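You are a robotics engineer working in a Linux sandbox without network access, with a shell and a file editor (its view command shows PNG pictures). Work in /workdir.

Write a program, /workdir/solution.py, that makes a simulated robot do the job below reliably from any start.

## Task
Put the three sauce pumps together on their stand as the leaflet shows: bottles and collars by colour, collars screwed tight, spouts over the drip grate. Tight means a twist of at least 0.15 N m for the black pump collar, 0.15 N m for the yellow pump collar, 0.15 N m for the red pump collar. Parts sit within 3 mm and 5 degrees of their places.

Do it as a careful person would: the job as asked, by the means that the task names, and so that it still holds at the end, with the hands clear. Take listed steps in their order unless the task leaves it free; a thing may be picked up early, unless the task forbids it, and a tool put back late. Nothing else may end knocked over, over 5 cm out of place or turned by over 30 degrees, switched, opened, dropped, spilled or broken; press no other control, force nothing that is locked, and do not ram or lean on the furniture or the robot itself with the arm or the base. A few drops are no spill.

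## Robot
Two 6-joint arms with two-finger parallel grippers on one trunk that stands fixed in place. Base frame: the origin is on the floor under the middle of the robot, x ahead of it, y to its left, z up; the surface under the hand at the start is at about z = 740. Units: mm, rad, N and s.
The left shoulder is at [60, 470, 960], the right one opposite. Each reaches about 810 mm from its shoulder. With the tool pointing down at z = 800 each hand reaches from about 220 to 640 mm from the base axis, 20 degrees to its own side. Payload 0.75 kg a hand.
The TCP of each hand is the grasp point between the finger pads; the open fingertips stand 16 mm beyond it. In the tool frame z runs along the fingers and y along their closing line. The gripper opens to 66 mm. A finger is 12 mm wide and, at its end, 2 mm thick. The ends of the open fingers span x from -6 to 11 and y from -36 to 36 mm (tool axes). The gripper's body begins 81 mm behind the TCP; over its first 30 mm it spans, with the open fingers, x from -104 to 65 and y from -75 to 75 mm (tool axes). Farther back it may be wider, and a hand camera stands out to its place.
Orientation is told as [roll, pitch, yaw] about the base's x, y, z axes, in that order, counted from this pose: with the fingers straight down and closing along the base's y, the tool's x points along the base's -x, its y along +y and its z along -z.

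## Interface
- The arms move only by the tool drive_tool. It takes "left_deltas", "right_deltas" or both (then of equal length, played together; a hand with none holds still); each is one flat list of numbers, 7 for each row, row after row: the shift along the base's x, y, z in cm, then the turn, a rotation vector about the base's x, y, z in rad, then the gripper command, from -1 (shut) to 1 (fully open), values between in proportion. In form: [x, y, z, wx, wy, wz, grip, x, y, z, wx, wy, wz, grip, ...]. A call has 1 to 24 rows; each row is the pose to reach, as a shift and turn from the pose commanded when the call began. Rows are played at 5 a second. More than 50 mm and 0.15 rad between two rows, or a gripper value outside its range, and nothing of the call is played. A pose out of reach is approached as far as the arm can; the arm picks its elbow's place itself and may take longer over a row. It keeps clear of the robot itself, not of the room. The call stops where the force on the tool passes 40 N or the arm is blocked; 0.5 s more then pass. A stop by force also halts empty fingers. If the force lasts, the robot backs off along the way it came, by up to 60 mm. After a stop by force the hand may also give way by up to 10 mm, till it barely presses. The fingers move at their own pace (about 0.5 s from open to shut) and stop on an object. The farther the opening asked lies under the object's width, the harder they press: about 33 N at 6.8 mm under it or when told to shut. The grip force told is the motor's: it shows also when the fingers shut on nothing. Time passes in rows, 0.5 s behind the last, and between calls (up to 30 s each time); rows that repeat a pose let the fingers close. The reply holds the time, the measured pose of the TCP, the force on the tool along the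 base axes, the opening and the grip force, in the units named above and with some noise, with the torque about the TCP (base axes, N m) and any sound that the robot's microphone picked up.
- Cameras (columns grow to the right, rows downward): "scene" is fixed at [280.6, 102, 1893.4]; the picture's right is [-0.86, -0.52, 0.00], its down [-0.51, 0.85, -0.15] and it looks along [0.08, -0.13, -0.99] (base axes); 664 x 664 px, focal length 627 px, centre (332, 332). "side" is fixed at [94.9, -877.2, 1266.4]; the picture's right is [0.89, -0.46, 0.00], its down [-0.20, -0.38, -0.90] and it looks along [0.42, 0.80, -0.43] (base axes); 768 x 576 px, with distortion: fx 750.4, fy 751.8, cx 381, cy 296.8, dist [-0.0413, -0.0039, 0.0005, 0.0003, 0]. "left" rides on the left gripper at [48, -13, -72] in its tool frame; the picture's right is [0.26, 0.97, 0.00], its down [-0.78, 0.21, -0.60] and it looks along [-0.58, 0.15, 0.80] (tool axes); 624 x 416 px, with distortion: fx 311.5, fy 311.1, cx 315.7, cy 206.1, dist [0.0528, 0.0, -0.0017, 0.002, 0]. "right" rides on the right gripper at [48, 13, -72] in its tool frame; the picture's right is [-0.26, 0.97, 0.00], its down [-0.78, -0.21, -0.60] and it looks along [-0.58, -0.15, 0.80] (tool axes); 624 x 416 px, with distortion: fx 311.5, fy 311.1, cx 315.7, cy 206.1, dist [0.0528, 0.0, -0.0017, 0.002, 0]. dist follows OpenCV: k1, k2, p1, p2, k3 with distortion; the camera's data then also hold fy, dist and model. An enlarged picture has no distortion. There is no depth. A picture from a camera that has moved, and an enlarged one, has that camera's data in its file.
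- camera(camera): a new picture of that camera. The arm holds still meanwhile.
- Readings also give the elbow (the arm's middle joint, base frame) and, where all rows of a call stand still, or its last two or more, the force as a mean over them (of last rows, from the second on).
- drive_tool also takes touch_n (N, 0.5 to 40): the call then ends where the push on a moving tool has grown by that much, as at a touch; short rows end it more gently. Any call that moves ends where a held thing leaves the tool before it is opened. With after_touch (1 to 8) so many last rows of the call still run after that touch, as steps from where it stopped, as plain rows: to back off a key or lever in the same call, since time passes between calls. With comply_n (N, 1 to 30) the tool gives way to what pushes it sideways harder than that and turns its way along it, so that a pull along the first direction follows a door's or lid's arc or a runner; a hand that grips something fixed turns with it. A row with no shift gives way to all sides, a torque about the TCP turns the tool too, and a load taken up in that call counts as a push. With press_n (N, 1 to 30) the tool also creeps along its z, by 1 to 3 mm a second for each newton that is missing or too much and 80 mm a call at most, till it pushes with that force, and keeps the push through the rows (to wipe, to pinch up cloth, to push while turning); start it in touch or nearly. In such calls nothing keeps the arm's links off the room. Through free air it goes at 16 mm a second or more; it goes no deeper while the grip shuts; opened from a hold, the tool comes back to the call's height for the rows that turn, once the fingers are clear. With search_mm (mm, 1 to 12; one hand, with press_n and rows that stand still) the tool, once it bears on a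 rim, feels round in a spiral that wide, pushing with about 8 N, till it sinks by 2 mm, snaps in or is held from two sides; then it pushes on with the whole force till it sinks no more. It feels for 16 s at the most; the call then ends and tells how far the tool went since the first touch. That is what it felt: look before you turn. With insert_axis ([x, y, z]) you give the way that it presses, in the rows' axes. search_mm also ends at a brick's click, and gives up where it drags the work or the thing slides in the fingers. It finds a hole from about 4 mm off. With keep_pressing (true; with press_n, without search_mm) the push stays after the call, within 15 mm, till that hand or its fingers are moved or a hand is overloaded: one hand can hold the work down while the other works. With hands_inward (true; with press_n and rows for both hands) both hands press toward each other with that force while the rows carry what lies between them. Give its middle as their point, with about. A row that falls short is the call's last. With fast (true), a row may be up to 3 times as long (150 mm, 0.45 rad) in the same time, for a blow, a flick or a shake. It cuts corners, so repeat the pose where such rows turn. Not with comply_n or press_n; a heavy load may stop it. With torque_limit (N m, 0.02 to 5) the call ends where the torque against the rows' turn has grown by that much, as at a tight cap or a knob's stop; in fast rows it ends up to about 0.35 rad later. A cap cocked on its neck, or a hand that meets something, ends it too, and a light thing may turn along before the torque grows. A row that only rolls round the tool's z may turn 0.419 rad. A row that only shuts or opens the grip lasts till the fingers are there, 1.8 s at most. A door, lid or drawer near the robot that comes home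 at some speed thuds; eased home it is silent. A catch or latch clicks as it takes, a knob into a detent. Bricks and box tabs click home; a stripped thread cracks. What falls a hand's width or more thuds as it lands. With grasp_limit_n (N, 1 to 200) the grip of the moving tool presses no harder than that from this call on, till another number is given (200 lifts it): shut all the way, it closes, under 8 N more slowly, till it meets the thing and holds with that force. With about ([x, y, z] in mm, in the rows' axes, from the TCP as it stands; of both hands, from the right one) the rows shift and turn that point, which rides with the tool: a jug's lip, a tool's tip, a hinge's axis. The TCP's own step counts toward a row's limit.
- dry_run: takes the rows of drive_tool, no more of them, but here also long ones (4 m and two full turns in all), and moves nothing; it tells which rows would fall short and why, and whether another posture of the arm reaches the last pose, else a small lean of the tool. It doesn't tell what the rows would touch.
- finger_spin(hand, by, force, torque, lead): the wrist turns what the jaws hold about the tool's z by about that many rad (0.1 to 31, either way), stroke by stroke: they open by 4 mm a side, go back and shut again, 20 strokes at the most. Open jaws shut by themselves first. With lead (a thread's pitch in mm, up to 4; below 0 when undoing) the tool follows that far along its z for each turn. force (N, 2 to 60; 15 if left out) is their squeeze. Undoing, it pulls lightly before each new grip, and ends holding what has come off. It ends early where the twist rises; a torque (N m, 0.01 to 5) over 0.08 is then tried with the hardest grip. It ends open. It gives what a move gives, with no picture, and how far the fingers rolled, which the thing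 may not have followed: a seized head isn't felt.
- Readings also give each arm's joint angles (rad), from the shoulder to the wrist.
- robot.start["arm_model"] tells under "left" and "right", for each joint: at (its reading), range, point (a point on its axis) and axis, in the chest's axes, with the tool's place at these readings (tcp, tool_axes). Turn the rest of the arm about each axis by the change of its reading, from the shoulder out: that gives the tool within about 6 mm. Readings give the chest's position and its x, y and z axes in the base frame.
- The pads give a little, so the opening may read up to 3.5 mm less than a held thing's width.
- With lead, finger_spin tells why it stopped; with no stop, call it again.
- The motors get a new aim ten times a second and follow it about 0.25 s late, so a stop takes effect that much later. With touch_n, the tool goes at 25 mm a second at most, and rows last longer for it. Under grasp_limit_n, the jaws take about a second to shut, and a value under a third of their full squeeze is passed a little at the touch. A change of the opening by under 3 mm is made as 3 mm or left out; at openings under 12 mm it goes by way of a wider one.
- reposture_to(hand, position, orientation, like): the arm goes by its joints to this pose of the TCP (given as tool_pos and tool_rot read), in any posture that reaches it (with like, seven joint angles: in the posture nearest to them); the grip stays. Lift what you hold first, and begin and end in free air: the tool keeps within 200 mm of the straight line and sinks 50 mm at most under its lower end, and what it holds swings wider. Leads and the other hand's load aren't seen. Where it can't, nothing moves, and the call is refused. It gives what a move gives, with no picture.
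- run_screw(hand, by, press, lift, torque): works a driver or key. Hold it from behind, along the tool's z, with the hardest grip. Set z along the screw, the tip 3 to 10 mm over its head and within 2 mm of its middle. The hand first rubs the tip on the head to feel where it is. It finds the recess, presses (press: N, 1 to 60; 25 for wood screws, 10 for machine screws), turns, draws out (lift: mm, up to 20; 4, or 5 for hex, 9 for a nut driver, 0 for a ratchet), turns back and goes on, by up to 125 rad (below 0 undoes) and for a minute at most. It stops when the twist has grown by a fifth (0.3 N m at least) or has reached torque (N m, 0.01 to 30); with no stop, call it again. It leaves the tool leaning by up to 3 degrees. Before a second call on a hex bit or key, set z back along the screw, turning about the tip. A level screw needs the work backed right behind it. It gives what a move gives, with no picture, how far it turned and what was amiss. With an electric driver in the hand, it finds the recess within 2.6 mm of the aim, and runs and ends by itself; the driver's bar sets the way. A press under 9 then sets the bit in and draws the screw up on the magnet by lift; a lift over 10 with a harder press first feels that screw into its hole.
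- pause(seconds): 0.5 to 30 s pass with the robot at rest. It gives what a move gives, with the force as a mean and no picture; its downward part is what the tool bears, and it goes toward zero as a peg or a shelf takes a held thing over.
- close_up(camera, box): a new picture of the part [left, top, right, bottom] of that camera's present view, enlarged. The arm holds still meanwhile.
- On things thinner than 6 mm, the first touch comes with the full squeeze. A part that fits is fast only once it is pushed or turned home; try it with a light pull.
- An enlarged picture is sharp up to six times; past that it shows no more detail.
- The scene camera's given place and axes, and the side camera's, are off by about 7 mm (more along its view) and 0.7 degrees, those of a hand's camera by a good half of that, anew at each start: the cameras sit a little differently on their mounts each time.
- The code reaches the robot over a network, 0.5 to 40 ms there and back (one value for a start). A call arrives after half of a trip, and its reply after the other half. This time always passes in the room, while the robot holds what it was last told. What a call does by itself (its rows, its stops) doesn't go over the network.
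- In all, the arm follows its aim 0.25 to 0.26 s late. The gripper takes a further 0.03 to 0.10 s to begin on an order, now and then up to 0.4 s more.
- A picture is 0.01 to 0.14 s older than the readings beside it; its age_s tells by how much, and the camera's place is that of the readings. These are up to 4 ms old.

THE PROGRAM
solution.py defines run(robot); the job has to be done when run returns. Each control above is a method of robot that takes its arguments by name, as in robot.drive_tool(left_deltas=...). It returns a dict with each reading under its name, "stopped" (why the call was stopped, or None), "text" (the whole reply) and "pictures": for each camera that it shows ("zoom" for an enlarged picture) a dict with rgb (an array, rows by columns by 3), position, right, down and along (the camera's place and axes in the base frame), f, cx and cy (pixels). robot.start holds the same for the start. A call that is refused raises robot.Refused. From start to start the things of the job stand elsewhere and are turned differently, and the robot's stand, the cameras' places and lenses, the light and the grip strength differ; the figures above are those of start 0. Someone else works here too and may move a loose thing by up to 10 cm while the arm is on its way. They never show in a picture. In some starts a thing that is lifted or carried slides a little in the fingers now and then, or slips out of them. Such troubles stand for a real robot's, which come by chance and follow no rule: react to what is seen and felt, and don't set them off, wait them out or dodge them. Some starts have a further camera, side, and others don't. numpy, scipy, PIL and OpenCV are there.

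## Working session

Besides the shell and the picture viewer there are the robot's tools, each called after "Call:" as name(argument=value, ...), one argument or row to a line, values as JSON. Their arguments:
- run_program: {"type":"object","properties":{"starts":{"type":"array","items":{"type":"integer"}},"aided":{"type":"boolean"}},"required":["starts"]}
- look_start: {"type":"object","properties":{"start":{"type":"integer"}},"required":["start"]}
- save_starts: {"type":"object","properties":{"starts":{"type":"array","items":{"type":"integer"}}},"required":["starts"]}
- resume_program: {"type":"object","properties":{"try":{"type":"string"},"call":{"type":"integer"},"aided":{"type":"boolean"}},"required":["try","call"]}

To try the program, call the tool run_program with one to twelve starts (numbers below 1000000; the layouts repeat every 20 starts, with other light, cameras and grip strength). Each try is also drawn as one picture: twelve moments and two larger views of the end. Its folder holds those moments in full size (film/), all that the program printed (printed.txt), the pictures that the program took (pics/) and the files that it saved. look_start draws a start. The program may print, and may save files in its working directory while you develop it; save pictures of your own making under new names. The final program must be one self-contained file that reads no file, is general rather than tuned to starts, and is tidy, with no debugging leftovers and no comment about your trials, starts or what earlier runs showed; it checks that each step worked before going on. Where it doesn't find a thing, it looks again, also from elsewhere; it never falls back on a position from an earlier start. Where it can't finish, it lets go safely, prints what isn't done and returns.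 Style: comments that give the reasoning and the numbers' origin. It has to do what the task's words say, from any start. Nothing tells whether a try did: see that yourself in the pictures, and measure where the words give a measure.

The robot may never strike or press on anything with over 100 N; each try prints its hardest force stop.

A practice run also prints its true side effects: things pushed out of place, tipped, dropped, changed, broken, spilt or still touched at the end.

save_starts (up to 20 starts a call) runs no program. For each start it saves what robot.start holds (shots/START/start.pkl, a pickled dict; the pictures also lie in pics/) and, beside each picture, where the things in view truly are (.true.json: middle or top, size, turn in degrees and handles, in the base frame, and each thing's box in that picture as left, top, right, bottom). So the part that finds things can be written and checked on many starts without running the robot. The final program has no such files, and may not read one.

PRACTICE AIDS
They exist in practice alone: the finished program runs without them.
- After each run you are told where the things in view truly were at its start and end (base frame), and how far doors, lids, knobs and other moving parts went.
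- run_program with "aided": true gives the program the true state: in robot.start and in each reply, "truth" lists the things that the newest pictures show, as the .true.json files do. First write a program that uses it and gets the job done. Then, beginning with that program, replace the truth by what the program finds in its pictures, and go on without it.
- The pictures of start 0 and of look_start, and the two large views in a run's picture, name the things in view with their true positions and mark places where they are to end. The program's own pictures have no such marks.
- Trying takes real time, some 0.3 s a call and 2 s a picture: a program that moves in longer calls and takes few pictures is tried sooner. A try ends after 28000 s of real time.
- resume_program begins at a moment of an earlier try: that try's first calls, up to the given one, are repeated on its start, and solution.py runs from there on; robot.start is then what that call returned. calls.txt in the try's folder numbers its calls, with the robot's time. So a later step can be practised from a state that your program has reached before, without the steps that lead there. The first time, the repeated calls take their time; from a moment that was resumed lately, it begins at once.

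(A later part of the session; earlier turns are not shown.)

```bash
cd /workdir; cat src/f_world.py src/g_planning.py
```

```text
# ---------------------------------------------------------------------------
# What lies where, as the scene camera shows it
# ---------------------------------------------------------------------------

# Rectangles of the table (lowest and highest x, y). A thing is first sought on the side on which
# it is laid out, or near where it was last seen, and then everywhere.
EVERYWHERE = np.array([[220.0, -600.0], [860.0, 640.0]])
MIDDLE, LEFT, RIGHT = np.array([[[340, -140], [640, 200]], [[270, 60], [830, 580]], [[240, -520], [800, 40]]], float)
FLOOR = Shape([block((-200, 1), (-900, 900), (-1, 0))])  # what shows beyond the table's front edge


class Thing:
    def __init__(self, kind, tint, zone):
        self.kind, self.shape, self.tint, self.zone = kind, kind.shape, tint, zone
        self.name = f"{tint} {kind.name}" if kind in (BOTTLE, COLLAR) else kind.name
        self.T = None       # its pose; None while it is not found
        self.guesses = []   # other poses that the picture would allow
        self.view = None    # that picture
        self.pump = None    # the colour of the pump that it is part of
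        self.fitted = False

    @property
    def middle(self):
        return apply(self.T, self.shape.middle)


def levelled(kind, T):
    """A lying round thing's turn about its own axis is chosen so that its x is level."""
    level = np.cross(Z, T[:3, 2])
    return T if kind.symmetry or norm(level) < 0.3 else pose(T[:3, 3], frame(T[:3, 2], level))


def upright(shape, T):
    """A pose that is nearly upright, made so; None for any other."""
    return stepped(shape, T, np.r_[0, 0, 0, np.cross(T[:3, 2], Z)]) if T[2, 2] > 0.97 else None


class World:
    def __init__(self, scene, leaflet):
        self.scene = scene
        self.leaflet, self.stand = Thing(LEAFLET, "any", None), Thing(STAND, "any", MIDDLE)
        self.rack, self.board = Thing(RACK, "wood", RIGHT), Thing(BOARD, "wood", LEFT)
        self.leaflet.T = leaflet
        self.parts = [Thing(GUTTER, "black", LEFT), Thing(GRATE, "grey", LEFT),
                      *[Thing(kind, colour, LEFT) for kind in (BOTTLE, COLLAR) for colour in POCKETS],
                      *[Thing(kind, tint, RIGHT) for kind, tint in ((BARREL, "grey"), (HEAD, "any"), (SPRING, "any")) for _ in POCKETS]]
        self.things = [self.leaflet, self.stand, self.rack, self.board, *self.parts]
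        self.front = None  # a pose on the table's front edge, with x onto the table
        self.mirages = []  # kinds and places that a close look has shown to be something else

    def shapes(self, *but):
        return [(thing.shape, thing.T) for thing in self.things if thing.T is not None and thing not in but]

    def fitted(self, kind, pump=None):
        return next((part for part in self.parts if part.fitted and part.kind is kind and part.pump == pump), None)

    def seat(self, kind, pump):
        return self.stand.T @ pose([*POCKETS.get(pump, (0, GUTTER_Y)), kind.seat])

    def move_stand(self, T):
        for part in self.parts:
            if part.fitted:
                part.T = T @ inverse(self.stand.T) @ part.T
        self.stand.T = T

    def in_sight(self, point):
        return self.scene.whole.inside(self.scene.whole.pixels(point), 45)

    def in_rack(self, T):
        """Whether a thing stands in one of the rack's holes, which go down to its board."""
        if self.rack.T is None or abs(T[2, 2]) < 0.98:
            return False
        holes = apply(self.rack.T, [(x, y, 0) for x, *_ in _rails for y in (-85, 0, 85)])
        return norm((holes - T[:3, 3])[:, :2], axis=1).min() < 9

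    def rested(self, thing, T, eye):
        """One picture does not tell the height: T slid along the line of sight to the lowest
        place where the thing is clear of the table and of what is fixed on it."""
        ray = apply(T, thing.shape.middle) - eye
        ray = ray / ray[2]
        T = shifted(T, ray * (TABLE - apply(T, thing.shape.corners)[:, 2].min()))
        if thing not in self.parts:
            return T
        if thing.kind in (BARREL, HEAD, SPRING) and self.in_rack(T):
            return shifted(T, ray * 8)
        fixed = self.shapes(self.leaflet, *[part for part in self.parts if not part.fitted])
        for lift in range(0, 170, 2):
            if clearance([(thing.shape, shifted(T, ray * lift))], fixed, 0) > -1.2:
                return shifted(T, ray * lift)
        return T

    def judged(self, view, thing, T):
        """How well a pose explains the picture's edges and colours; 0.35 and more is good."""
        part = view.around(apply(T, thing.shape.middle), thing.shape.radius + 8)
        off_colour = 1 - part.tinted(thing.tint, part.pixels(apply(T, thing.shape.core))).mean()
        return part.evidence(thing.shape, T, self.shapes(thing)) - 0.4 * off_colour

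    def refined(self, view, thing, T):
        tilt = 0.001 if thing not in self.parts else 0.02 if thing.shape.radius > 100 else 0.18
        spread = freedom([2.5, 2.5, 0.01], [tilt, tilt, min(4 / thing.shape.radius, 0.6)])
        return self.rested(thing, fit(thing.shape, self.rested(thing, T, view.eye), [view], spread, self.shapes(thing)), view.eye)

    def find_front(self, view):
        """The table's front edge: the straight line before the boards with the clearest step in colour."""
        boards = np.array([thing.T[:3, 3] for thing in (self.board, self.rack)])
        turn = heading(boards[0] - boards[1]) - np.pi / 2
        lines = [pose(boards.mean(0) - rz(turn + a) @ X * out, rz(turn + a)) for a in np.arange(-0.15, 0.15, 0.005) for out in range(170, 260, 2)]
        sides = block((-2.5, 2.5), np.arange(-440, 440, 20), [0]).reshape(2, -1, 3)
        u, v = np.clip(view.pixels([apply(T, sides) for T in lines]), 0, view.size - 1).astype(int).T
        colours = np.log(view.rgb[v, u] + 25.0)
        self.front = lines[norm(colours[:, 0] - colours[:, 1], axis=-1).mean(0).argmax()]

    def account(self, views):
        """Tell the views which edges belong to what has been found, or to the floor."""
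        for view in views:
            view.known = self.shapes(self.leaflet, *self.parts)
            view.covered = self.shapes(self.stand, self.rack, self.board) + [(FLOOR, self.front)] * (self.front is not None)

    def spots(self, view, thing, zone, rests):
        """The likeliest places in a rectangle, best first."""
        counts = np.ceil((zone[1] - zone[0]) / (300 if thing.shape.radius > 60 else 200)).astype(int)
        cell, found = (zone[1] - zone[0]) / counts, []
        for index in np.ndindex(*counts):
            found += spot(view, thing.kind, thing.tint, rests, zone[0] + cell * np.add(index, 0.5), cell.max() / 2, 6)
        return [T for _, T in sorted(found, key=lambda f: -f[0])]

    def fresh(self, view, thing, poses):
        """Those of the poses that are not on a thing found, a mirage, or a place just given."""
        places = [middle for kind, middle in self.mirages if kind is thing.kind]
        for T in poses:
            middle, core = apply(T, thing.shape.middle), apply(T, thing.shape.core)
            if all(norm((middle - place)[:2]) > 12 for place in places):
                beneath = view.on_plane(view.pixels(core), Z * (TABLE - 20))
                if hidden(beneath, view.eye, view.covered).mean() < 0.3:
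                    places.append(middle)
                    yield T

    def find(self, views, things, zone, rests, enough):
        """Give these like things the best places in the zone, one after the other."""
        fine, rough = views[0], views[int(things[0].shape.radius > 60)]
        self.account(views)
        spots = self.spots(rough, things[0], zone, rests)
        for thing in things:
            kind = thing.kind
            guesses = [self.refined(fine, thing, T) for T in itertools.islice(self.fresh(fine, thing, spots), 3)]
            scores = [self.judged(fine, thing, T) for T in guesses]
            if max(scores, default=0) < 0.6 * enough:
                return
            guesses, scores = [guesses[np.argmax(scores)]], [max(scores)]
            if thing in self.parts:
                # The place is sure sooner than the way it lies, so the other ways are tried there.
                ways = spot(rough, kind, thing.tint, [*kind.rests, *kind.odd_rests * int(scores[0] < 0.55)],
                            apply(guesses[0], kind.shape.middle)[:2], min(0.6 * kind.shape.radius + 4, 36), 1)
                guesses += [self.refined(fine, thing, T) for _, T in sorted(ways, key=lambda f: -f[0])[:5]]
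                scores += [self.judged(fine, thing, T) for T in guesses[1:]]
            if max(scores) < enough:
                return
            thing.score, thing.guesses = max(scores), [guesses[k] for k in np.argsort(scores)[::-1] if scores[k] > 0.6 * max(scores)]
            thing.T = levelled(kind, thing.guesses[0])
            part = fine.around(thing.middle, kind.shape.radius + 35)
            thing.view = Picture(part.rgb.copy(), part.focal, part.centre, part.T)
            if self.front is None and self.board.T is not None and self.rack.T is not None:
                self.find_front(views[1])
            self.account(views)

    def survey(self, pictures, but=()):
        """Check that each loose thing is where it was, and seek those that are not."""
        views = [from_above(pictures, EVERYWHERE[0] - 30, EVERYWHERE[1] + 30, scale) for scale in (2.0, 1.0)]
        loose = [thing for thing in self.things[1:] if not thing.fitted and thing not in but]
        for thing in loose:
            if thing.T is not None and self.judged(views[0], thing, thing.guesses[0]) < 0.7 * thing.score:
                thing.zone = np.clip(thing.middle[:2] + [[-130], [130]], *EVERYWHERE)
                thing.T = None
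        for everywhere, odd, enough in ((False, False, 0.3), (False, True, 0.25), (True, False, 0.3), (True, True, 0.2)):
            for _, group in itertools.groupby(loose, lambda thing: (thing.kind, thing.tint)):
                lost = [thing for thing in group if thing.T is None]
                if lost:
                    zones, kind = np.vstack([thing.zone for thing in lost]), lost[0].kind
                    self.find(views, lost, EVERYWHERE if everywhere else np.array([zones.min(0), zones.max(0)]),
                              [*kind.rests, *kind.odd_rests * odd], enough if kind.odd_rests else 0.2)


# ---------------------------------------------------------------------------
# Choosing grasps, viewpoints and ways that keep clear of everything
# ---------------------------------------------------------------------------

APPROACH = 45.0  # the straight way in to a grasp and out of it


@dataclasses.dataclass
class Plan:
    arm: Arm
    thing: Thing
    grasp: np.ndarray   # the tool's pose in the thing's frame
    width: float
    opening: float      # on the way in
    target: np.ndarray  # the thing's pose at the end
    cost: float


def lowest(shape, T):
    return (T[..., 2, None, :3] * shape.corners).sum(-1).min(-1) + T[..., 2, 3]


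def effort(arm, tools, *nearby):
    """What tool poses cost: strain, tilt, and a closing line that is not level. It is infinite
    where the hand would be on the table, or the arm could not go on to the nearby poses."""
    q = posture(arm.base, tools)
    cost = strain(q) + 0.5 * np.arccos(np.clip(-tools[..., 2, 2], -1, 1)) ** 2 + 3 * np.abs(tools[..., 2, 1])
    good = lowest(PALM, tools) > TABLE + 10
    for others in nearby:
        p = posture(arm.base, others)
        good &= workable(p) & (np.abs(p - q).max(-1) < 0.9)
    return np.where(good, cost, np.inf)


class Planner:
    def __init__(self, world, arms):
        self.world, self.arms = world, arms

    def other(self, arm):
        return next(a for a in self.arms.values() if a is not arm)

    def hand_fits(self, arm, tool, opening, obstacles, margin=1.0):
        """The fingers may come as near as margin; the rest of the arm, which nothing watches, 8 mm."""
        forearm = links(arm.base, posture(arm.base, tool))[0]
        return (clearance(fingers(tool, opening), obstacles, margin) >= margin
                and clearance([(PALM, tool), (ARM_TUBE, forearm)], obstacles, 8) >= 8)

    def opening_for(self, arm, thing, T, tool, width):
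        """The widest opening at which the hand gets in to this grasp; None if there is none, or
        if the closing fingers would meet something else first."""
        around, own = self.world.shapes(thing), [(thing.shape, T)]
        if thing.kind is STAND:  # its pockets are no part of its shape
            own = []
        if not self.hand_fits(arm, tool, width, around):
            return None
        for spare in (10, 7, 4.5):
            opening = min(width + 2 * spare, OPEN)
            if all(self.hand_fits(arm, backed(tool, back), opening, around + own) for back in (0, 12, 28, APPROACH)):
                return opening
        return None

    def room_at(self, arm, thing, target, grasp, width):
        """Whether the hand can set the thing down there, open and draw back."""
        around, tool = self.world.shapes(thing), target @ grasp
        return (self.hand_fits(arm, tool, min(width + 8, OPEN), around)
                and all(self.hand_fits(arm, T, min(width + 8, OPEN), around)
                        for T in (backed(tool, 20), backed(tool, APPROACH), shifted(tool, Z * APPROACH))))

    def pick_costs(self, arm, kind, T):
        tools = T @ kind.grasps[0]
        return effort(arm, tools, backed(tools, APPROACH), shifted(tools, Z * APPROACH)) + kind.grasps[2]

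    def place_costs(self, arm, grasps, targets, lift):
        tools = targets @ grasps[:, None]
        return effort(arm, tools, backed(tools, APPROACH), shifted(tools, Z * lift))

    def plan(self, thing, targets, lift=APPROACH, extra=0.0, start=None, arms=None):
        """The cheapest way to take a thing and bring it to one of these poses from lift above;
        extra is a cost for each of them. None if there is no way."""
        kind, start = thing.kind, thing.T if start is None else start
        grasps, widths, _ = kind.grasps
        options = []
        for arm in arms or self.arms.values():
            picks = self.pick_costs(arm, kind, start)
            chosen = np.argsort(picks)[:min(np.isfinite(picks).sum(), 500)]
            costs = picks[chosen, None] + self.place_costs(arm, grasps[chosen], targets, lift) + extra
            options += [(costs[i, k], arm, chosen[i], k) for i in range(len(chosen))
                        for k in np.argsort(costs[i])[:8] if costs[i, k] < np.inf]
        openings, best, checks = {}, None, 0
        for cost, arm, g, k in sorted(options, key=lambda option: option[0]):
            if (best and cost > best.cost) or checks > 700:
                break
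            if (arm, g) not in openings:
                openings[arm, g] = self.opening_for(arm, thing, start, start @ grasps[g], widths[g])
                checks += 1
            if (opening := openings[arm, g]) is None:
                continue
            cost += 0.12 * (min(widths[g] + 20, OPEN) - opening)
            if not best or cost < best.cost:
                checks += 1
                if self.room_at(arm, thing, targets[k], grasps[g], widths[g]):
                    best = Plan(arm, thing, grasps[g], widths[g], opening, targets[k], cost)
        return best

    def free_places(self, thing, keep_out=()):
        """Places on the bare table with room to set a thing down and take it up again, nearest first."""
        room = Shape([lathe((0, thing.shape.radius + 25), (30, thing.shape.radius + 25))])
        obstacles = [*self.world.shapes(thing), *keep_out]
        places = [self.world.front @ pose([x + thing.shape.radius, y, 0]) for x in range(45, 420, 35) for y in range(-665, 700, 35)]
        places.sort(key=lambda T: norm(T[:3, 3] - thing.middle))
        return (T[:2, 3] for T in places if np.all((T[:2, 3] > EVERYWHERE[0] + 50) & (T[:2, 3] < EVERYWHERE[1] - 50))
                and self.world.in_sight(T[:3, 3]) and clearance([(room, T)], obstacles, 0, 0) >= 0)

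    def plan_by_table(self, thing, targets, lift, keep_out=()):
        """A way to set a thing down on the table so that it can then be brought to one of the
        targets. Where there is none, or there are no targets, it is set down to be easy to take."""
        kind = thing.kind
        places = []
        for place in self.free_places(thing, keep_out):
            if all(norm(place - taken) > 100 for taken in places):
                places.append(place)
        stops = np.array([shifted(levelled(kind, T), Z * 2) for place in places[:10] for up in kind.rests[:kind.flat]
                          for T in resting(kind, up, place, rad(30), True)])
        if not len(stops):
            return None
        picks = {arm: np.array([self.pick_costs(arm, kind, T) for T in stops]) for arm in self.arms.values()}
        farness = norm(stops[:, :3, 3] - thing.middle, axis=1) / 1000
        if targets is not None:
            extra = farness + np.min([(costs + self.place_costs(arm, kind.grasps[0], targets, lift).min(1)).min(1)
                                      for arm, costs in picks.items()], 0)
            for _ in range(6):
                plan = self.plan(thing, stops, extra=extra)
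                if plan is None:
                    break
                if self.plan(thing, targets, lift, start=shifted(plan.target, Z * -2)):
                    return plan
                extra[np.abs(stops - plan.target).sum((1, 2)).argmin()] = np.inf
        # A thing that is upside down is best laid on its side, from where it can be stood up.
        return self.plan(thing, stops, extra=farness + np.min([costs.min(1) for costs in picks.values()], 0) - stops[:, 2, 2])

    def viewpoint(self, arm, marks, distance, slant, across=None, but=None):
        """A posture from which the hand's camera sees most of these points, from about this distance
        and angle from the vertical, and if it can, at right angles to the direction across."""
        point, beside = marks.mean(0), self.other(arm).body() * (across is not None)
        loads = [a.load for a in self.arms.values()]
        obstacles, screens = self.world.shapes(*loads), self.world.shapes(*loads, but) + beside[:4]
        options = list(itertools.product((1, 1.25, 1.6, 2.1), np.arange(0.1, 1.4, 0.16), np.arange(0, 6.2, 0.26), (-0.7, 0, 0.7)))
        sights = np.array([rz(bearing) @ ry(-lean) @ -Z for _, lean, bearing, _ in options])
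        # The point is put 0.3 rad above the picture's middle, clear of the fingers.
        tools = np.array([pose(point - sight * distance * far, frame(sight, np.cross(sight, Z)) @ rz(roll) @ rx(-0.3))
                          for sight, (far, _, _, roll) in zip(sights, options)]) @ inverse(arm.mount)
        q = posture(arm.base, tools)
        far, lean = np.transpose(options)[:2]
        costs = strain(q) + 1.5 * far + 1.5 * np.abs(lean - slant) + 0.25 * np.abs(q - arm.q).max(1)
        if across is not None:
            costs += 2.5 * (sights @ across) ** 2
        best = None, np.inf
        for k in np.argsort(np.nan_to_num(costs, nan=np.inf))[:700]:
            if not costs[k] < best[1]:
                break
            cost = costs[k] + 5 * hidden(marks, (tools[k] @ arm.mount)[:3, 3], screens).mean()
            if cost < best[1] and clearance(arm.body(q[k]), obstacles, 25) >= 25 and clearance(arm.body(q[k]), beside, 60) >= 60:
                best = q[k], cost
        return best

    def route(self, arm, q, obstacles):
        """Corners of a clear way to a posture: straight if it can be, else lifted by the shoulder.
        It keeps 20 mm from everything, or failing that, as much as it can."""
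        ends, tight = [arm.q, q], []
        margins = [clearance(arm.body(end), obstacles, 20) for end in ends]
        for level in (0, 800, 860, 920, 980, 1050):
            corners = [arm.q]
            for end in ends:
                low = min(lowest(shape, T) for shape, T in arm.body(end)[1:])
                corners.append(end - np.eye(6)[1] * min(max(level - low, 0) / norm(forward(0, end)[:2, 3]), 0.8))
            path = along([*corners, q])
            way = np.cumsum(norm(np.diff([forward(0, p)[:3, 3] for p in path], axis=0, prepend=[forward(0, arm.q)[:3, 3]]), axis=1))
            # Near its ends the way cannot be wider than they are.
            needed = np.minimum(20, np.minimum(margins[0] + 0.2 * way, margins[1] + 0.2 * (way[-1] - way)) - 2)
            gaps = np.array([clearance(arm.body(p), obstacles, least) for p, least in zip(path, needed)])
            if np.all(gaps >= needed):
                return [*corners[1:], q]
            if gaps.min() > min(*margins, 8) - 4:
                tight.append(((needed - gaps).sum() + level / 200, [*corners[1:], q]))
        return min(tight, key=lambda option: option[0])[1] if tight else None

    def travel(self, arm, q):
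        """Go to a posture, after parking the other arm if it is in the way."""
        other = self.other(arm)
        corners = self.route(arm, q, self.world.shapes(arm.load))
        if corners is None:
            raise Trouble(f"no clear way for the {arm.hand} arm")
        if any(clearance(arm.body(p), other.body(), 35, 0) < 35 for p in along([arm.q, *corners])):
            if other.load:
                corners = self.route(arm, q, self.world.shapes(arm.load, other.load) + other.body())
            else:
                self.park(other)
        if corners is None:
            raise Trouble(f"no way for the {arm.hand} arm past the other")
        arm.follow(corners)

    def park(self, *arms):
        """Where no way is clear by the model, the arm is lifted first."""
        moves = {}
        for arm in arms:
            if np.abs(arm.q - parked(arm.hand)).max() > 0.1:
                corners = self.route(arm, parked(arm.hand), self.world.shapes(arm.load) + self.other(arm).body())
                moves[arm] = corners or [arm.q - np.eye(6)[1] * 0.4, parked(arm.hand)]
        if moves:
            follow_together(moves)


def along(corners):
    """Joint vectors between these corners, so close that no part of the hand moves more than 25 mm."""
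    reach = np.array([650, 650, 500, 220, 220, 120])
    return [q for a, b in zip(corners, corners[1:]) for q in np.linspace(a, b, 2 + int(norm((b - a) * reach) / 25))[1:]]
```

```bash
cd /workdir; cat src/h_handling.py
```

```text
# ---------------------------------------------------------------------------
# Finding, taking and setting down loose things
# ---------------------------------------------------------------------------

def note(*words):
    pass


def show(name, pictures, shapes):
    pass


def checkpoint(job, name, **extra):
    pass


def looseness(kind, T, shift, tilt):
    """The spread of a pose. A round thing's turn about its axis does not show."""
    spread = freedom(shift, 0)
    spread[3:, 3:] = T[:3, :3] * [tilt, tilt, tilt * bool(kind.symmetry)]
    return spread


def untwisted(kind, T, like):
    """A round thing's pose, with the turn about its axis taken from another."""
    return T if kind.symmetry else pose(T[:3, 3], frame(T[:3, 2], like[:3, 0]))


class Handler:
    def __init__(self, robot):
        self.robot = robot
        self.arms = {hand: Arm(robot, hand) for hand in SIDE}
        self.scene = SceneCamera(robot)
        self.world = self.planner = None

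    def prepare(self):
        follow_together({arm: [parked(hand)] for hand, arm in self.arms.items()})
        calibration = Calibration(self.scene, self.arms)
        calibration.run()
        self.world = World(self.scene, calibration.leaflet())
        self.planner = Planner(self.world, self.arms)
        follow_together({arm: [parked(hand)] for hand, arm in self.arms.items()})
        self.survey()
        # The leaflet leaves the hands' heights open by a few mm; the stand's block settles them.
        for arm in self.arms.values():
            self.look_at(self.world.stand, [arm])
            arm.base_at_stand = arm.base

    def survey(self):
        self.planner.park(*self.arms.values())
        self.world.survey(self.scene.tiles(*EVERYWHERE), [arm.load for arm in self.arms.values()])
        note("survey", " ".join(f"{t.name}:{'-' if t.T is None else round(float(t.score), 2)}" for t in self.world.things[1:] if not t.fitted))

    def examine(self, arm, thing, guesses, earlier=()):
        """Fit a loose thing to a picture of the hand's camera, together with earlier ones."""
        world, kind, shape = self.world, thing.kind, thing.kind.landmark
        picture = arm.picture(thing.middle, shape.radius + 18)
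        others = world.shapes(thing) + self.planner.other(arm).body()
        shift, fits = 2.0 if earlier else 4.0, []
        # One view tells tilt and height poorly, so standing flat on its support is the
        # favoured explanation; a tilted pose must explain a sixth more of the edges.
        flats = [world.rested(thing, T, self.scene.whole.eye) for guess in guesses if (T := upright(shape, guess)) is not None]
        starts = [(T, 1.0, 0.003, 1.0) for T in flats[:1]] + [(T, 2.0, min(5 / shape.radius, 0.16), 0.85) for T in guesses * (kind is not STAND)]
        for guess, height, tilt, favour in starts:
            spread = freedom([shift, shift, height * (3 if kind is STAND else 1)], [tilt, tilt, min(4 / shape.radius, 0.16)])
            T = fit(shape, guess, [picture], spread, others)
            fits.append((favour * picture.evidence(shape, T, others), T, spread))
        score, T, spread = max(fits, key=lambda f: f[0])
        note("examine", thing.name, len(flats[:1]), np.array([f[0] for f in fits]), gap(thing.T, T) * [1, 1, 1, 57, 57, 57])
        show("examine", [picture], [(shape, T)])
        if score < 0.22:
            raise Trouble(f"the {thing.name} is not where it was seen")
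        if earlier:
            T = polish(shape, T, [picture, *earlier], spread, others, doubt=0.8)
            note("  both", gap(thing.T, T) * [1, 1, 1, 57, 57, 57])
        # The hand's frame is tied to the scene camera's here, so that what lies around is
        # where the hand expects it: the thing is put on that camera's line of sight, and at rest.
        there = world.rested(thing, shifted(T, thing.middle - apply(T, thing.shape.middle)), self.scene.whole.eye)
        off = (there - T)[:3, 3] * [1, 1, 1 if kind is STAND else 0.4]
        if thing.view and norm(arm.base + off - SHOULDER[arm.hand]) < 9:
            arm.base, T = arm.base + off, shifted(T, off)
            picture.move(pose(off))
        note("  base", arm.base - SHOULDER[arm.hand])
        thing.T, thing.guesses = levelled(kind, T), [T]
        return picture

    def look_at(self, thing, arms):
        shape = thing.kind.landmark
        marks = apply(thing.T, shape.core[:12])
        views = [(*self.planner.viewpoint(arm, marks, 130 + shape.radius, 0.6, but=thing), arm) for arm in arms]
        q, _, arm = min(views, key=lambda view: view[1])
        if q is None:
            raise Trouble(f"no hand can get a close look at the {thing.name}")
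        self.planner.travel(arm, q)
        return self.examine(arm, thing, thing.guesses)

    def take(self, plan, picture):
        arm, thing, planner = plan.arm, plan.thing, self.planner
        tool = thing.T @ plan.grasp
        note("take", thing.name, arm.hand, "cost", round(plan.cost, 2), "tool", tool[:3, 3], tool[:3, 2], "grasp", plan.grasp[:3, 3], plan.opening)
        arm.opening = plan.opening
        planner.travel(arm, posture(arm.base, backed(tool, APPROACH)))
        before = thing.T
        self.examine(arm, thing, [before], [picture] * (picture.hand == arm.hand))
        if angle(before[:3, 2], thing.T[:3, 2]) > 0.2:
            raise Trouble(f"the {thing.name} lies otherwise than it seemed")
        thing.T = untwisted(thing.kind, thing.T, before)
        tool = thing.T @ plan.grasp
        arm.straight(backed(tool, 12), pace=0.4)
        arm.close_in(tool, within=0.9, tries=5)
        note("  miss", gap(arm.tool, tool))
        arm.grip(0)
        note("  width", arm.width, "of", plan.width)
        thing.view = None
        if not plan.width - 4.5 < arm.width < plan.width + 2.5:
            raise Trouble(f"the fingers shut to {arm.width} mm on the {thing.name}, not to {plan.width}")
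        # Closing has drawn the thing into the middle between the fingers.
        aside = (inverse(arm.tool) @ tool)[1, 3]
        arm.load, arm.grasp = thing, inverse(thing.T) @ arm.tool @ pose(Y * aside)

    def lift(self, arm, height=APPROACH):
        arm.straight(shifted(arm.tool, Z * height), pace=0.4)

    def let_go(self, arm):
        """Open where the arm rests, so that it does not spring on, and draw back."""
        thing, lead = arm.load, arm.lead
        if norm(lead[:2]) > 5 or lead[2] < -5:
            arm.nudge(np.r_[-lead[:2], max(-lead[2] - 2, 0), 0, 0, 0], rows=2)
        thing.T, arm.load = arm.carried, None
        thing.guesses = [thing.T]
        arm.grip(min(arm.width + 10, OPEN) if arm.opening == 0 else arm.opening)
        arm.straight(backed(arm.tool, APPROACH), pace=0.4)

    def set_down(self, arm, target):
        self.planner.travel(arm, posture(arm.base, shifted(target, Z * APPROACH) @ arm.grasp))
        arm.straight(shifted(target, Z * 10) @ arm.grasp, pace=0.4)
        arm.close_in(shifted(target, Z * -3) @ arm.grasp, within=0.8, tries=3)
        self.let_go(arm)

    def regrasp(self, part, targets, lift, keep_out=()):
        picture = self.look_at(part, self.arms.values())
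        plan = self.planner.plan_by_table(part, targets, lift, keep_out)
        if plan is None:
            raise Trouble(f"no hand can take the {part.name} as it lies")
        self.take(plan, picture)
        self.lift(plan.arm)
        self.set_down(plan.arm, plan.target)

    # -- the stand -----------------------------------------------------------

    def reach_to_necks(self, T):
        necks = apply(T, [(*at, 0) for at in POCKETS.values()])
        return np.min([norm((necks - arm.base)[:, :2], axis=1) for arm in self.arms.values()], 0).max()

    def corridor(self, T):
        start = self.world.stand.T
        return [(STAND.shape, nudged(start, gap(start, T) * share)) for share in np.linspace(0.2, 1, 5)]

    def stand_place(self):
        """Where to draw the stand, and the parts that lie in its way. Each neck must come under a
        hand that points straight down, for only so can a collar be spun. The nearer, the less
        turned and the easier to reach, the better."""
        world, places, options = self.world, [], []
        for dx, dy, turn in itertools.product(np.arange(0, -200, -10), np.arange(-90, 91, 10), (0, -0.1, 0.1, -0.2, 0.2)):
            T = nudged(world.stand.T, [dx, dy, 0, 0, 0, turn])
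            reach, overhang = self.reach_to_necks(T), -apply(inverse(world.front) @ T, STAND.shape.corners)[:, 0].min()
            if reach < SPIN_REACH - 8 and overhang < 10:
                places.append((np.hypot(dx, dy) / 100 + 3 * abs(turn) + max(reach - 555, 0) / 25, T))
        for cost, T in sorted(places, key=lambda place: place[0]):
            if len(options) < 60 and clearance([(STAND.shape, shifted(T, Z))], world.shapes(world.stand, *world.parts), 8, 0) >= 8:
                blockers = [part for part in world.parts if part.T is not None and not part.fitted
                            and clearance([(part.shape, part.T)], self.corridor(T), 12, 0) < 12]
                options.append((cost + 1.5 * len(blockers), T, blockers))
        if not options:
            raise Trouble("there is no room for the stand within the hands' reach")
        return min(options, key=lambda option: option[0])[1:]

    def place_stand(self):
        """The stand is too heavy to lift, but slides when it is drawn by a wall between its pockets."""
        world, stand = self.world, self.world.stand
        if self.reach_to_necks(stand.T) < SPIN_REACH:
            return
        T, blockers = self.stand_place()
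        note("stand to", T[:3, 3], gap(stand.T, T), self.reach_to_necks(T), [b.name for b in blockers])
        for part in blockers:
            self.regrasp(part, None, 0, self.corridor(T))
        plan = self.planner.plan(stand, T[None])
        if plan is None:
            raise Trouble("no hand can draw the stand nearer")
        picture = self.look_at(stand, [plan.arm])
        self.take(plan, picture)
        arm = plan.arm
        goal = pose([*T[:2, 3], arm.carried[2, 3]], T[:3, :3]) @ arm.grasp
        arm.straight(goal, pace=0.3)
        for _ in range(3):  # the soft arm stays behind its command by what it takes to draw the stand
            if norm(gap(arm.tool, goal)[:2]) > 4:
                arm.nudge(gap(arm.tool, goal) * [1, 1, 0, 0, 0, 0.5], rows=3)
        note("  drawn", gap(arm.tool, goal))
        self.let_go(arm)
        stand.score = np.inf
        self.survey()
        note("stand at", stand.T[:3, 3], heading(stand.T[:3, 0]), self.reach_to_necks(stand.T))
        if self.reach_to_necks(stand.T) > SPIN_REACH:
            raise Trouble("the stand has not come near enough")


SPIN_REACH = 585.0  # from the shoulder's axis; the kinematics give 595 mm for a hand straight over a neck
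```

```bash
cd /workdir; cat src/i_fitting.py; cat dev/devtools.py dev/j1.py dev/j2.py dev/sh.py dev/r1.py
```

```text
# ---------------------------------------------------------------------------
# Fitting the parts. The clearances are about half a millimetre, so the held
# part and its opening are seen together by both hands' cameras, from two sides.
# ---------------------------------------------------------------------------

class Fitter(Handler):
    def hosts(self, kind, pump):
        """What a part goes into; the first is the easier to see."""
        world = self.world
        below = {GUTTER: [], GRATE: [GUTTER], BOTTLE: [], BARREL: [BOTTLE], SPRING: [BOTTLE, BARREL],
                 COLLAR: [BOTTLE], HEAD: [BOTTLE, COLLAR]}[kind]
        return [world.stand] * (BOTTLE not in below) + [world.fitted(k, pump) for k in below]

    def targets(self, kind, pump):
        """The highest poses in which the part may be let go."""
        poses = shifted(self.world.seat(kind, pump) @ kind.turns(free=kind is HEAD), Z * (kind.mouth - kind.entry))
        if kind is HEAD:
            heads = [(part.shape, part.T) for part in self.world.parts if part.fitted and part.kind is HEAD]
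            poses = poses[[clearance([(kind.shape, shifted(T, Z * -10))], heads, 8) >= 8 for T in poses]]
        return poses

    def in_the_way(self, looker, *but):
        """All that may hide something from this hand's camera, except its own fingers."""
        loads = [arm.load for arm in self.arms.values()]
        held = [(arm.load.shape, arm.carried) for arm in self.arms.values() if arm.load and arm.load not in but]
        return self.world.shapes(*loads, *but) + held + self.planner.other(looker).body()[:4]

    def registered(self, looker, hosts, mouth, point, half):
        """A picture, moved along with the arm that took it so that the hosts are where it shows
        them; None if it does not show them. The cameras point up to a degree off; that turn is
        kept for the next picture from nearly the same posture."""
        picture = looker.picture(point, half)
        q, R = looker.aim
        moved = min(np.abs(looker.q - q).max() / 0.3, 1) ** 0.5
        picture.move(turn_about(mouth, R if moved < 1 else np.eye(3)))
        for host in hosts:
            shape, others, first = host.kind.landmark, self.in_the_way(looker, host), host is hosts[0]
            if first:
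                T = fit(shape, host.T, [picture], freedom(0.5 + 2.5 * moved, 0.002 + 0.01 * moved), others)
            else:
                T = polish(shape, host.T, [picture], freedom([0.5, 0.5, 0.2], 0.0005), others, (1.0, 0.7, 0.5, 0.4))
            score, M = picture.agreement(shape, T, others), host.T @ inverse(T)
            note("  register", looker.hand, host.name, round(score, 2), apply(M, mouth) - mouth, rotvec(M[:3, :3]) * 57)
            if first and score < 0.25:
                show("unregistered", [picture], [(shape, T)])
                return None
            if score >= 0.25:
                picture.move(M)
                looker.base = looker.base + apply(M, mouth) - mouth
        looker.base_at_stand = looker.base
        looker.aim = looker.q, picture.T[:3, :3] @ (looker.tool @ looker.mount)[:3, :3].T
        return picture

    def locate(self, part, guess, lookers, hosts, mouth, point, half, shift, tilt):
        """The part's pose relative to its hosts, as the cameras show it, and how well it fits."""
        pictures = []
        for looker in lookers:
            if picture := self.registered(looker, hosts, mouth, point, half):
                pictures.append((looker, picture))
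        if not pictures:
            raise Trouble(f"the {hosts[0].name} is not where it was")
        guess = guess()
        for looker, picture in pictures:
            # The gutter's shape is solid, and would hide the grate that lies in it.
            picture.blockers += self.in_the_way(looker, part, *hosts[1:] * (part.kind is GRATE))
        pictures, shape = [picture for _, picture in pictures], part.kind.landmark
        T = untwisted(part.kind, fit(shape, guess, pictures, looseness(part.kind, guess, shift, tilt)), guess)
        scores = np.array([picture.agreement(shape, T) for picture in pictures])
        note("  locate", part.name, scores, gap(guess, T) * [1, 1, 1, 57, 57, 57])
        show("locate", pictures, [(shape, T)] + [(host.kind.landmark, host.T) for host in hosts])
        return T, scores.max()

    def sight(self, arm, lookers, hosts, seat, slack):
        """Find how the held part stands to the opening that it goes into."""
        part = arm.load
        mouth, middle = seat[:3, 3] + Z * part.kind.mouth, apply(arm.carried, part.shape.middle)
        half = max(norm(middle - mouth) / 2 + part.shape.radius * 0.8 + 10, 45) * (1.5 if part.kind is BOTTLE else 1)
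        T, score = self.locate(part, lambda: arm.carried, lookers, hosts, mouth, (mouth + middle) / 2, half,
                               slack, min(slack / part.shape.radius, 0.12))
        if score < 0.25:
            raise Trouble(f"the {part.name} is not in the fingers as it was")
        arm.grasp = inverse(T) @ arm.tool
        note("sight", part.name, "to seat", gap(T, seat) * [1, 1, 1, 57, 57, 57])

    def observer_for(self, arm, marks, distance):
        """Bring the other hand's camera to see these points from the side; those that can look."""
        observer = self.planner.other(arm)
        q, cost = self.planner.viewpoint(observer, marks, distance, 1.1, unit((marks.mean(0) - (arm.tool @ arm.mount)[:3, 3]) * [1, 1, 0]))
        note("observer", cost)
        if q is None:
            return [arm]
        self.planner.travel(observer, q)
        return [arm, observer]

    def insert(self, arm, pump):
        world, planner, part = self.world, self.planner, arm.load
        kind, hosts = part.kind, self.hosts(part.kind, pump)
        for each in self.arms.values():
            each.base = each.base_at_stand
        targets = self.targets(kind, pump)
        costs = planner.place_costs(arm, arm.grasp[None], targets, kind.entry + 20)[0]
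        if kind is HEAD:
            costs += 0.2 * np.array([angle(T[:3, 0], world.stand.T[:3, 0]) for T in targets])
        target = next((targets[k] for k in np.argsort(costs) if costs[k] < np.inf
                       and planner.room_at(arm, part, targets[k], arm.grasp, arm.width)), None)
        if target is None:
            raise Trouble(f"the {part.name} cannot be put in as it is held")
        seat = shifted(target, Z * (kind.entry - kind.mouth))
        over = shifted(seat, Z * kind.mouth)
        planner.travel(arm, posture(arm.base, shifted(over, Z * 20) @ arm.grasp))
        foot = part.shape.corners[apply(seat, part.shape.corners)[:, 2] < seat[2, 3] + 3][::3]
        lookers = self.observer_for(arm, np.vstack([apply(shifted(over, Z * up), foot) for up in (2, 10)]), 170 + part.shape.radius / 2)
        checkpoint(self, "above", arm=arm.hand, pump=pump, seat=seat, lookers=[a.hand for a in lookers], foot=foot)
        self.put_in(arm, lookers, pump, seat, foot)

    def put_in(self, arm, lookers, pump, seat, foot):
        world, planner, part = self.world, self.planner, arm.load
        kind, hosts = part.kind, self.hosts(part.kind, pump)
        over = shifted(seat, Z * kind.mouth)
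        self.sight(arm, lookers, hosts, seat, 3)
        for attempt in range(5):
            arm.close_in(shifted(over, Z * 10) @ arm.grasp, 1.0, 3, apply(inverse(arm.grasp), foot))
            self.sight(arm, lookers, hosts, seat, 1.2)
            if kind in (GUTTER, GRATE):
                self.hook_in(arm, seat, foot)
                break
            # It is let go as low as the fingers can come.
            height = next((h for h in np.arange(0, kind.mouth - kind.entry) if planner.hand_fits(
                arm, shifted(seat, Z * h) @ arm.grasp, min(arm.width + 8, OPEN), world.shapes(part))), kind.mouth - kind.entry)
            arm.close_in(shifted(over, Z * 3) @ arm.grasp, 0.6, 5, apply(inverse(arm.grasp), foot))
            note("  hover", gap(arm.carried, over) * [1, 1, 1, 57, 57, 57])
            self.lower(arm, shifted(seat, Z * height), foot)
            self.sight(arm, lookers, hosts, seat, 1.5)
            depth = over[2, 3] - (apply(arm.carried, foot) - apply(seat, foot))[:, 2].mean() - seat[2, 3]
            note("  depth", depth, "wanted", kind.mouth - height)
            if depth > kind.entry - 1.7:
                break
            self.lift(arm, 15 + max(depth, 0))
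        else:
            raise Trouble(f"the {part.name} does not go in")
        checkpoint(self, "in", arm=arm.hand, pump=pump, seat=seat, lookers=[a.hand for a in lookers], foot=foot)
        self.let_go(arm)
        self.check(part, lookers, pump, seat)

    def hook_in(self, arm, seat, foot):
        """A long part's place is seen well across it but poorly along it. So the end that the
        camera sees goes in first, 4 mm short, and is slid against the end of the opening. A light
        grip lets the part swivel when that end lands, so that it does not bend the wrist aside."""
        kind, points = arm.load.kind, apply(inverse(arm.grasp), foot)
        ahead = -seat[:3, 0] * np.sign(seat[:3, 0] @ arm.tool[:3, 0])
        across = np.cross(Z, ahead)
        tilted = shifted(turn_about(seat[:3, 3], rotation(across * (kind.mouth + 1.5) / kind.shape.half[0])) @ seat, -4 * ahead)
        arm.close_in(shifted(tilted, Z * (2 * kind.mouth + 4)) @ arm.grasp, 0.7, 5, points)
        note("  hook", gap(arm.carried, tilted) * [1, 1, 1, 57, 57, 57])
        arm.grip(0, grasp_limit_n=5)
        self.lower(arm, shifted(tilted, Z * kind.mouth), foot)
        arm.nudge(np.r_[9 * ahead + across * (gap(arm.carried, seat)[:3] @ across), 0, 0, 0], rows=4)
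        note("  slid", gap(arm.carried, seat) * [1, 1, 1, 57, 57, 57], arm.width)
        # Loose between the fingers, it is swept to both sides, and drops off a rim that it rests on.
        arm.grip(arm.width + 6, grasp_limit_n=200)
        arm.nudge(np.zeros(6), then=[across * s for s in (3, 6, 6, 0, -3, -6, -6, 0)])
        note("  swept", gap(arm.carried, seat) * [1, 1, 1, 57, 57, 57], arm.width)

    def lower(self, arm, target, foot):
        """Feel the held part down to a pose. The command stays at most 4 mm under the reading,
        which presses with about 10 N. Pressed on a rim a part sticks, so there it ends."""
        stalls, points = 0, apply(inverse(arm.grasp), foot)
        for _ in range(30):
            miss, before = gap(arm.carried, target), arm.carried[2, 3]
            if miss[2] > -0.8 or stalls > 1:
                return
            off, turn = (apply(target, foot) - apply(arm.carried, foot)).mean(0), 0.6 * miss[3:]
            stride = min(-miss[2] + 0.3, 3 if before - target[2, 3] < 12 or arm.load.kind is not BARREL else 8)
            shift = np.r_[np.clip(0.8 * off[:2], -1.5, 1.5), -stride - 0.7 - arm.lead[2]] - np.cross(turn, arm.tool[:3, :3] @ points.mean(0))
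            arm.nudge(np.r_[shift, turn])
            stalls = stalls + 1 if before - arm.carried[2, 3] < 0.5 else 0
            note("    lower", gap(arm.carried, target) * [1, 1, 1, 57, 57, 57], "lead", arm.lead[:3], stalls)

    def check(self, part, lookers, pump, seat):
        kind, hosts = part.kind, self.hosts(part.kind, pump)
        part.T = seat
        top = apply(seat, part.shape.middle) + Z * part.shape.half[2] * 0.6
        T, score = self.locate(part, lambda: seat, lookers, hosts, top, top, max(part.shape.radius + 10, 45),
                               [1.5, 1.5, 4], min(3 / part.shape.radius, 0.08))
        note("check", part.name, score, gap(seat, T) * [1, 1, 1, 57, 57, 57])
        part.fitted, part.pump = True, pump

    def fit_part(self, kind, pump):
        world, planner = self.world, self.planner
        parts = [part for part in world.parts if part.kind is kind and not part.fitted and part.T is not None
                 and (part.tint not in POCKETS or kind is GUTTER or part.tint == pump)]
        if not parts:
            raise Trouble(f"no {kind.name} is in sight")
        targets, lift = self.targets(kind, pump), kind.entry + 20
        plans = [planner.plan(part, targets, lift) for part in parts]
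        note("plans", [p and (p.arm.hand, round(float(p.cost), 2)) for p in plans])
        part, plan = min(zip(parts, plans), key=lambda pair: pair[1].cost if pair[1] else np.inf)
        for _ in range(3):
            picture = self.look_at(part, [plan.arm] if plan else self.arms.values())
            plan = planner.plan(part, targets, lift)
            if plan:
                break
            self.regrasp(part, targets, lift)
        else:
            raise Trouble(f"no hand can bring the {part.name} to its place")
        self.take(plan, picture)
        self.lift(plan.arm)
        self.insert(plan.arm, pump)


class Job(Fitter):
    pass


STEPS = [(GUTTER, None), (GRATE, None), *itertools.product((BOTTLE, BARREL, SPRING, COLLAR, HEAD), POCKETS)]


# ---- dev only ----
import pickle, time, os, sys
class Rec:
    """Wraps the robot: logs calls, times and truth."""
    def __init__(self, robot):
        self._r=robot; self.start=robot.start; self.Refused=robot.Refused; self.n=0; self.log=open('trace.txt','a'); self.t=robot.start.get('t',0); self.truth=robot.start.get('truth')
    def __getattr__(self,name):
        f=getattr(self._r,name)
        def call(**kw):
            self.n+=1
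            r=f(**kw)
            self.t=r.get('t',self.t)
            if r.get('truth'): self.truth=r['truth']
            extra=[l for l in r['text'].split('\n') if not l.startswith(('left_','right_','t:','chest','left joints allow','right joints allow'))]
            opts={k:(v if not k.endswith('deltas') else len(v)//7) for k,v in kw.items() if k not in('box','like','orientation')}
            hs=[h for h in SIDE if h+'_deltas' in kw or kw.get('hand')==h]
            st=' '.join(f"{h[0]}:{r[h+'_tool_pos']} F{r[h+'_wrist_force']} w{r[h+'_width']}" for h in hs if h+'_tool_pos' in r)
            self.log.write(f"#{self.n} t{self.t} {name} {opts} {st} {r['stopped'] or ''} {extra if name not in ('camera','close_up') else ''}\n"); self.log.flush()
            return r
        return call
def plain(o):
    if isinstance(o,Picture): return {'__pic__':{k:plain(v) for k,v in o.__dict__.items() if k in ('T','focal','centre','rgb','size','motors','tool','hand','width','hands')}}
    if isinstance(o,dict): return {k:plain(v) for k,v in o.items()}
    if isinstance(o,(list,tuple)): return [plain(v) for v in o]
    return o
def unplain(o):
    if isinstance(o,dict) and '__pic__' in o:
        p=Picture.__new__(Picture); p.__dict__.update(o['__pic__']); p.blockers=[]; p.known=[]; p.covered=[]; p.white=None
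        if hasattr(p,'K'): p.focal=p.K[0,0]; p.centre=p.K[:2,2]-.5+(.5*p.focal/311.5 if hasattr(p,'hand') else 0)
        if hasattr(p,'tool'): p.blockers=fingers(p.tool,p.width)
        return p
    if isinstance(o,dict): return {k:unplain(v) for k,v in o.items()}
    if isinstance(o,list): return [unplain(v) for v in o]
    return o
def save(name,obj):
    pickle.dump(plain(obj),open(name+'.pkl','wb'))
def load(f): return unplain(pickle.load(open(f,'rb')))
def cal_state(scene,arms): return dict(scene=scene.whole.T,**{h:(a.offsets,a.mount,a.told_mount) for h,a in arms.items()})
np.set_printoptions(precision=2,suppress=True,linewidth=170)

_log=None; _shown=0; _robot=None
def note(*words):
    global _log
    if _log is None: _log=open('log.txt','a')
    print(f"[{_robot.n if _robot else 0} t{_robot.t if _robot else 0:.0f} c{time.process_time():.0f}]",*words,file=_log,flush=True)
def drawn(P,items,count=900):
    im=np.uint8(255*(P.rgb/255)**.8)
    for k,(s,T) in enumerate(items):
        pts,_=P.outline(s,T,[o for j,o in enumerate(items) if j!=k],count if k==0 else count//2)
        for u in P.pixels(pts): im[int(np.clip(round(u[1]),0,im.shape[0]-1)),int(np.clip(round(u[0]),0,im.shape[1]-1))]=(0,255,0) if k==0 else (0,200,255)
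    return im
def show(name,pictures,shapes):
    global _shown
    _shown+=1; os.makedirs('show',exist_ok=True); tag=f'show/{_robot.n if _robot else 0:04d}_{name}'
    cv2.imwrite(tag+'.jpg',np.hstack([drawn(P,shapes) for P in pictures])[:,:,::-1],[cv2.IMWRITE_JPEG_QUALITY,90])
    pickle.dump(dict(pics=[(cv2.imencode('.png',P.rgb)[1],P.focal,P.centre,P.T,[(ALLSHAPES.index(s),T) for s,T in P.blockers]) for P in pictures],
                     shapes=[(ALLSHAPES.index(s),T) for s,T in shapes],
                     world=[(ALLSHAPES.index(s),T) for s,T in _robot.job.world.shapes()] if _robot else []),open(tag+'.pkl','wb'))
KINDS=[STAND,GUTTER,GRATE,BOTTLE,BARREL,SPRING,COLLAR,HEAD,BOARD,RACK,LEAFLET]
ALLSHAPES=[k.shape for k in KINDS]+FINGERS+[PALM,ARM_TUBE]+[k.landmark for k in KINDS]
def unshow(f):
    d=pickle.load(open(f,'rb')); g=lambda l:[(ALLSHAPES[i],T) for i,T in l]
    return [Picture(cv2.imdecode(b,1),f,c,T,g(bl)) for b,f,c,T,bl in d['pics']],g(d['shapes']),g(d['world'])
def checkpoint(job,name,**extra):
    w=job.world; os.makedirs('state',exist_ok=True)
    arms={h:{k:(w.things.index(v) if isinstance(v,Thing) else v) for k,v in a.__dict__.items() if k not in('robot','lens','reply')} for h,a in job.arms.items()}
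    things=[{k:(bool(v) if k=='view' else v) for k,v in t.__dict__.items() if k not in('kind','shape')} for t in w.things]
    lens={h:(a.lens.focal,a.lens.centre,a.lens.size) for h,a in job.arms.items()}
    W=job.scene.whole
    pickle.dump(dict(arms=arms,things=things,lens=lens,front=w.front,scene=(W.focal,W.centre,W.size,W.T),extra=extra,truth=_robot.truth),open(f'state/{_robot.n:04d}_{name}.pkl','wb'))
    note('CHECKPOINT',name,_robot.n)
def restore(robot,f):
    d=pickle.load(open(f,'rb')); job=Job.__new__(Job); job.robot=robot
    blank=lambda f,c,size,T: Picture(np.zeros((size[1],size[0],3),np.uint8),f,c,T)
    job.scene=SceneCamera.__new__(SceneCamera); job.scene.robot=robot; job.scene.whole=blank(*d['scene'])
    job.world=w=World(job.scene,d['things'][0]['T']); w.front=d['front']
    for t,s in zip(w.things,d['things']): t.__dict__.update(s)
    job.arms={}
    for h,s in d['arms'].items():
        a=job.arms[h]=Arm.__new__(Arm); a.__dict__.update(s); a.robot=robot; a.base_at_stand=s.get('base_at_stand',a.base); a.lens=blank(*d['lens'][h],np.eye(4))
        a.load=None if a.load is None else w.things[a.load]
    job.planner=Planner(w,job.arms)
    return job,d['extra']
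def begin(robot,state=None):
    global _robot
    _robot=robot=Rec(robot)
    if state:
        robot.n=int(os.path.basename(state)[:4]); job,extra=restore(robot,state)
    else: job,extra=Job(robot),{}
    robot.job=job
    return job,extra

_note=note
def note(*words):
    if words and words[0] in('sight','check') and _robot and _robot.truth:
        w=_robot.job.world; t={}
        S=[i for i in _robot.truth if i['name']=='sauce stand']
        key=words[1].split()[-1]
        if S: _robot.S=S[0]
        S=getattr(_robot,'S',None)
        if S:
            near=[i for i in _robot.truth if key in i['name'] and norm(np.subtract(i['centre'],S['centre'])[:2])<150]
            words+=('TRUE',[(np.round(rz(-rad(S['yaw']))@(np.subtract(i['centre'],[*S['centre'][:2],740])),1).tolist(),i['yaw']-S['yaw'],i['tilt']) for i in near],)
    _note(*words)
def run(robot):
    job,_=begin(robot)
    job.prepare(); checkpoint(job,'surveyed')
    job.place_stand(); checkpoint(job,'stand')
    for kind,pump in STEPS[:12]:
        try: job.fit_part(kind,pump)
        except Trouble as t:
            note('TROUBLE',t)
            if any(a.load for a in job.arms.values()): return
            job.survey(); job.fit_part(kind,pump)
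        checkpoint(job,f'{kind.name}_{pump}')
import glob
def run(robot):
    run_,call,upto=open('/workdir/dev/resume.txt').read().split()
    f=sorted(glob.glob(f'/workdir/runs/{run_}/state/{int(call):04d}_*.pkl'))[0]
    job,e=begin(robot,f); A=job.arms; name=f.split('_')[-1][:-4]
    try:
        if name=='above': job.put_in(A[e['arm']],[A[h] for h in e['lookers']],e['pump'],e['seat'],e['foot'])
        for kind,pump in STEPS[:int(upto)]:
            if job.world.fitted(kind,pump): continue
            try: job.fit_part(kind,pump)
            except Trouble as t:
                note('TROUBLE',t)
                if any(a.load for a in job.arms.values()): raise
                job.survey(); job.fit_part(kind,pump)
            checkpoint(job,f'{kind.name}-{pump}')
    except Trouble as t:
        note('TROUBLE',t); checkpoint(job,'trouble')
import sys,glob,cv2,numpy as np
run=sys.argv[1]; ims=[]
for n in sys.argv[2:]:
    for f in sorted(glob.glob(f'/workdir/runs/{run}/show/{int(n):04d}_*.jpg')):
        im=cv2.imread(f)
        for k in range(0,im.shape[1],624):
            p=im[:416,k:k+624].copy(); cv2.putText(p,f.split('/')[-1][:-4],(4,16),0,.55,(255,255,255),2); ims.append(cv2.copyMakeBorder(p,0,416-p.shape[0],0,624-p.shape[1],0))
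cols=2 if len(ims)<=4 else 3
while len(ims)%cols: ims.append(0*ims[0])
cv2.imwrite('/workdir/pics/a.png',np.vstack([np.hstack(ims[k:k+cols]) for k in range(0,len(ims),cols)]))
from v1 import *
job,_=restore(None,'runs/021_start5/state/0073_stand.pkl'); w=job.world; pl=job.planner; arm=job.arms['left']
part=w.parts[0]; targets=job.targets(GUTTER,None); plan=pl.plan(part,targets,24)
arm.width=35.; arm.load=part; arm.grasp=plan.grasp
arm.motors=posture(arm.base,shifted(part.T@plan.grasp,Z*45))-arm.offsets
q=posture(arm.base,shifted(plan.target,Z*23.5)@plan.grasp); print(arm.q,q)
obs=w.shapes(part); ends=[arm.q,q]
print([clearance(arm.body(e),obs,20) for e in ends])
for level in (0,800,860,920,980,1050):
    corners=[arm.q]
    for end in ends:
        low = min(lowest(shape, T) for shape, T in arm.body(end)[1:])
        corners.append(end - np.eye(6)[1] * min(max(level - low, 0) / norm(forward(0, end)[:2, 3]), 0.8))
    print(level,np.array([clearance(arm.body(p),obs,20) for p in along([*corners,q])]).round(0))
```

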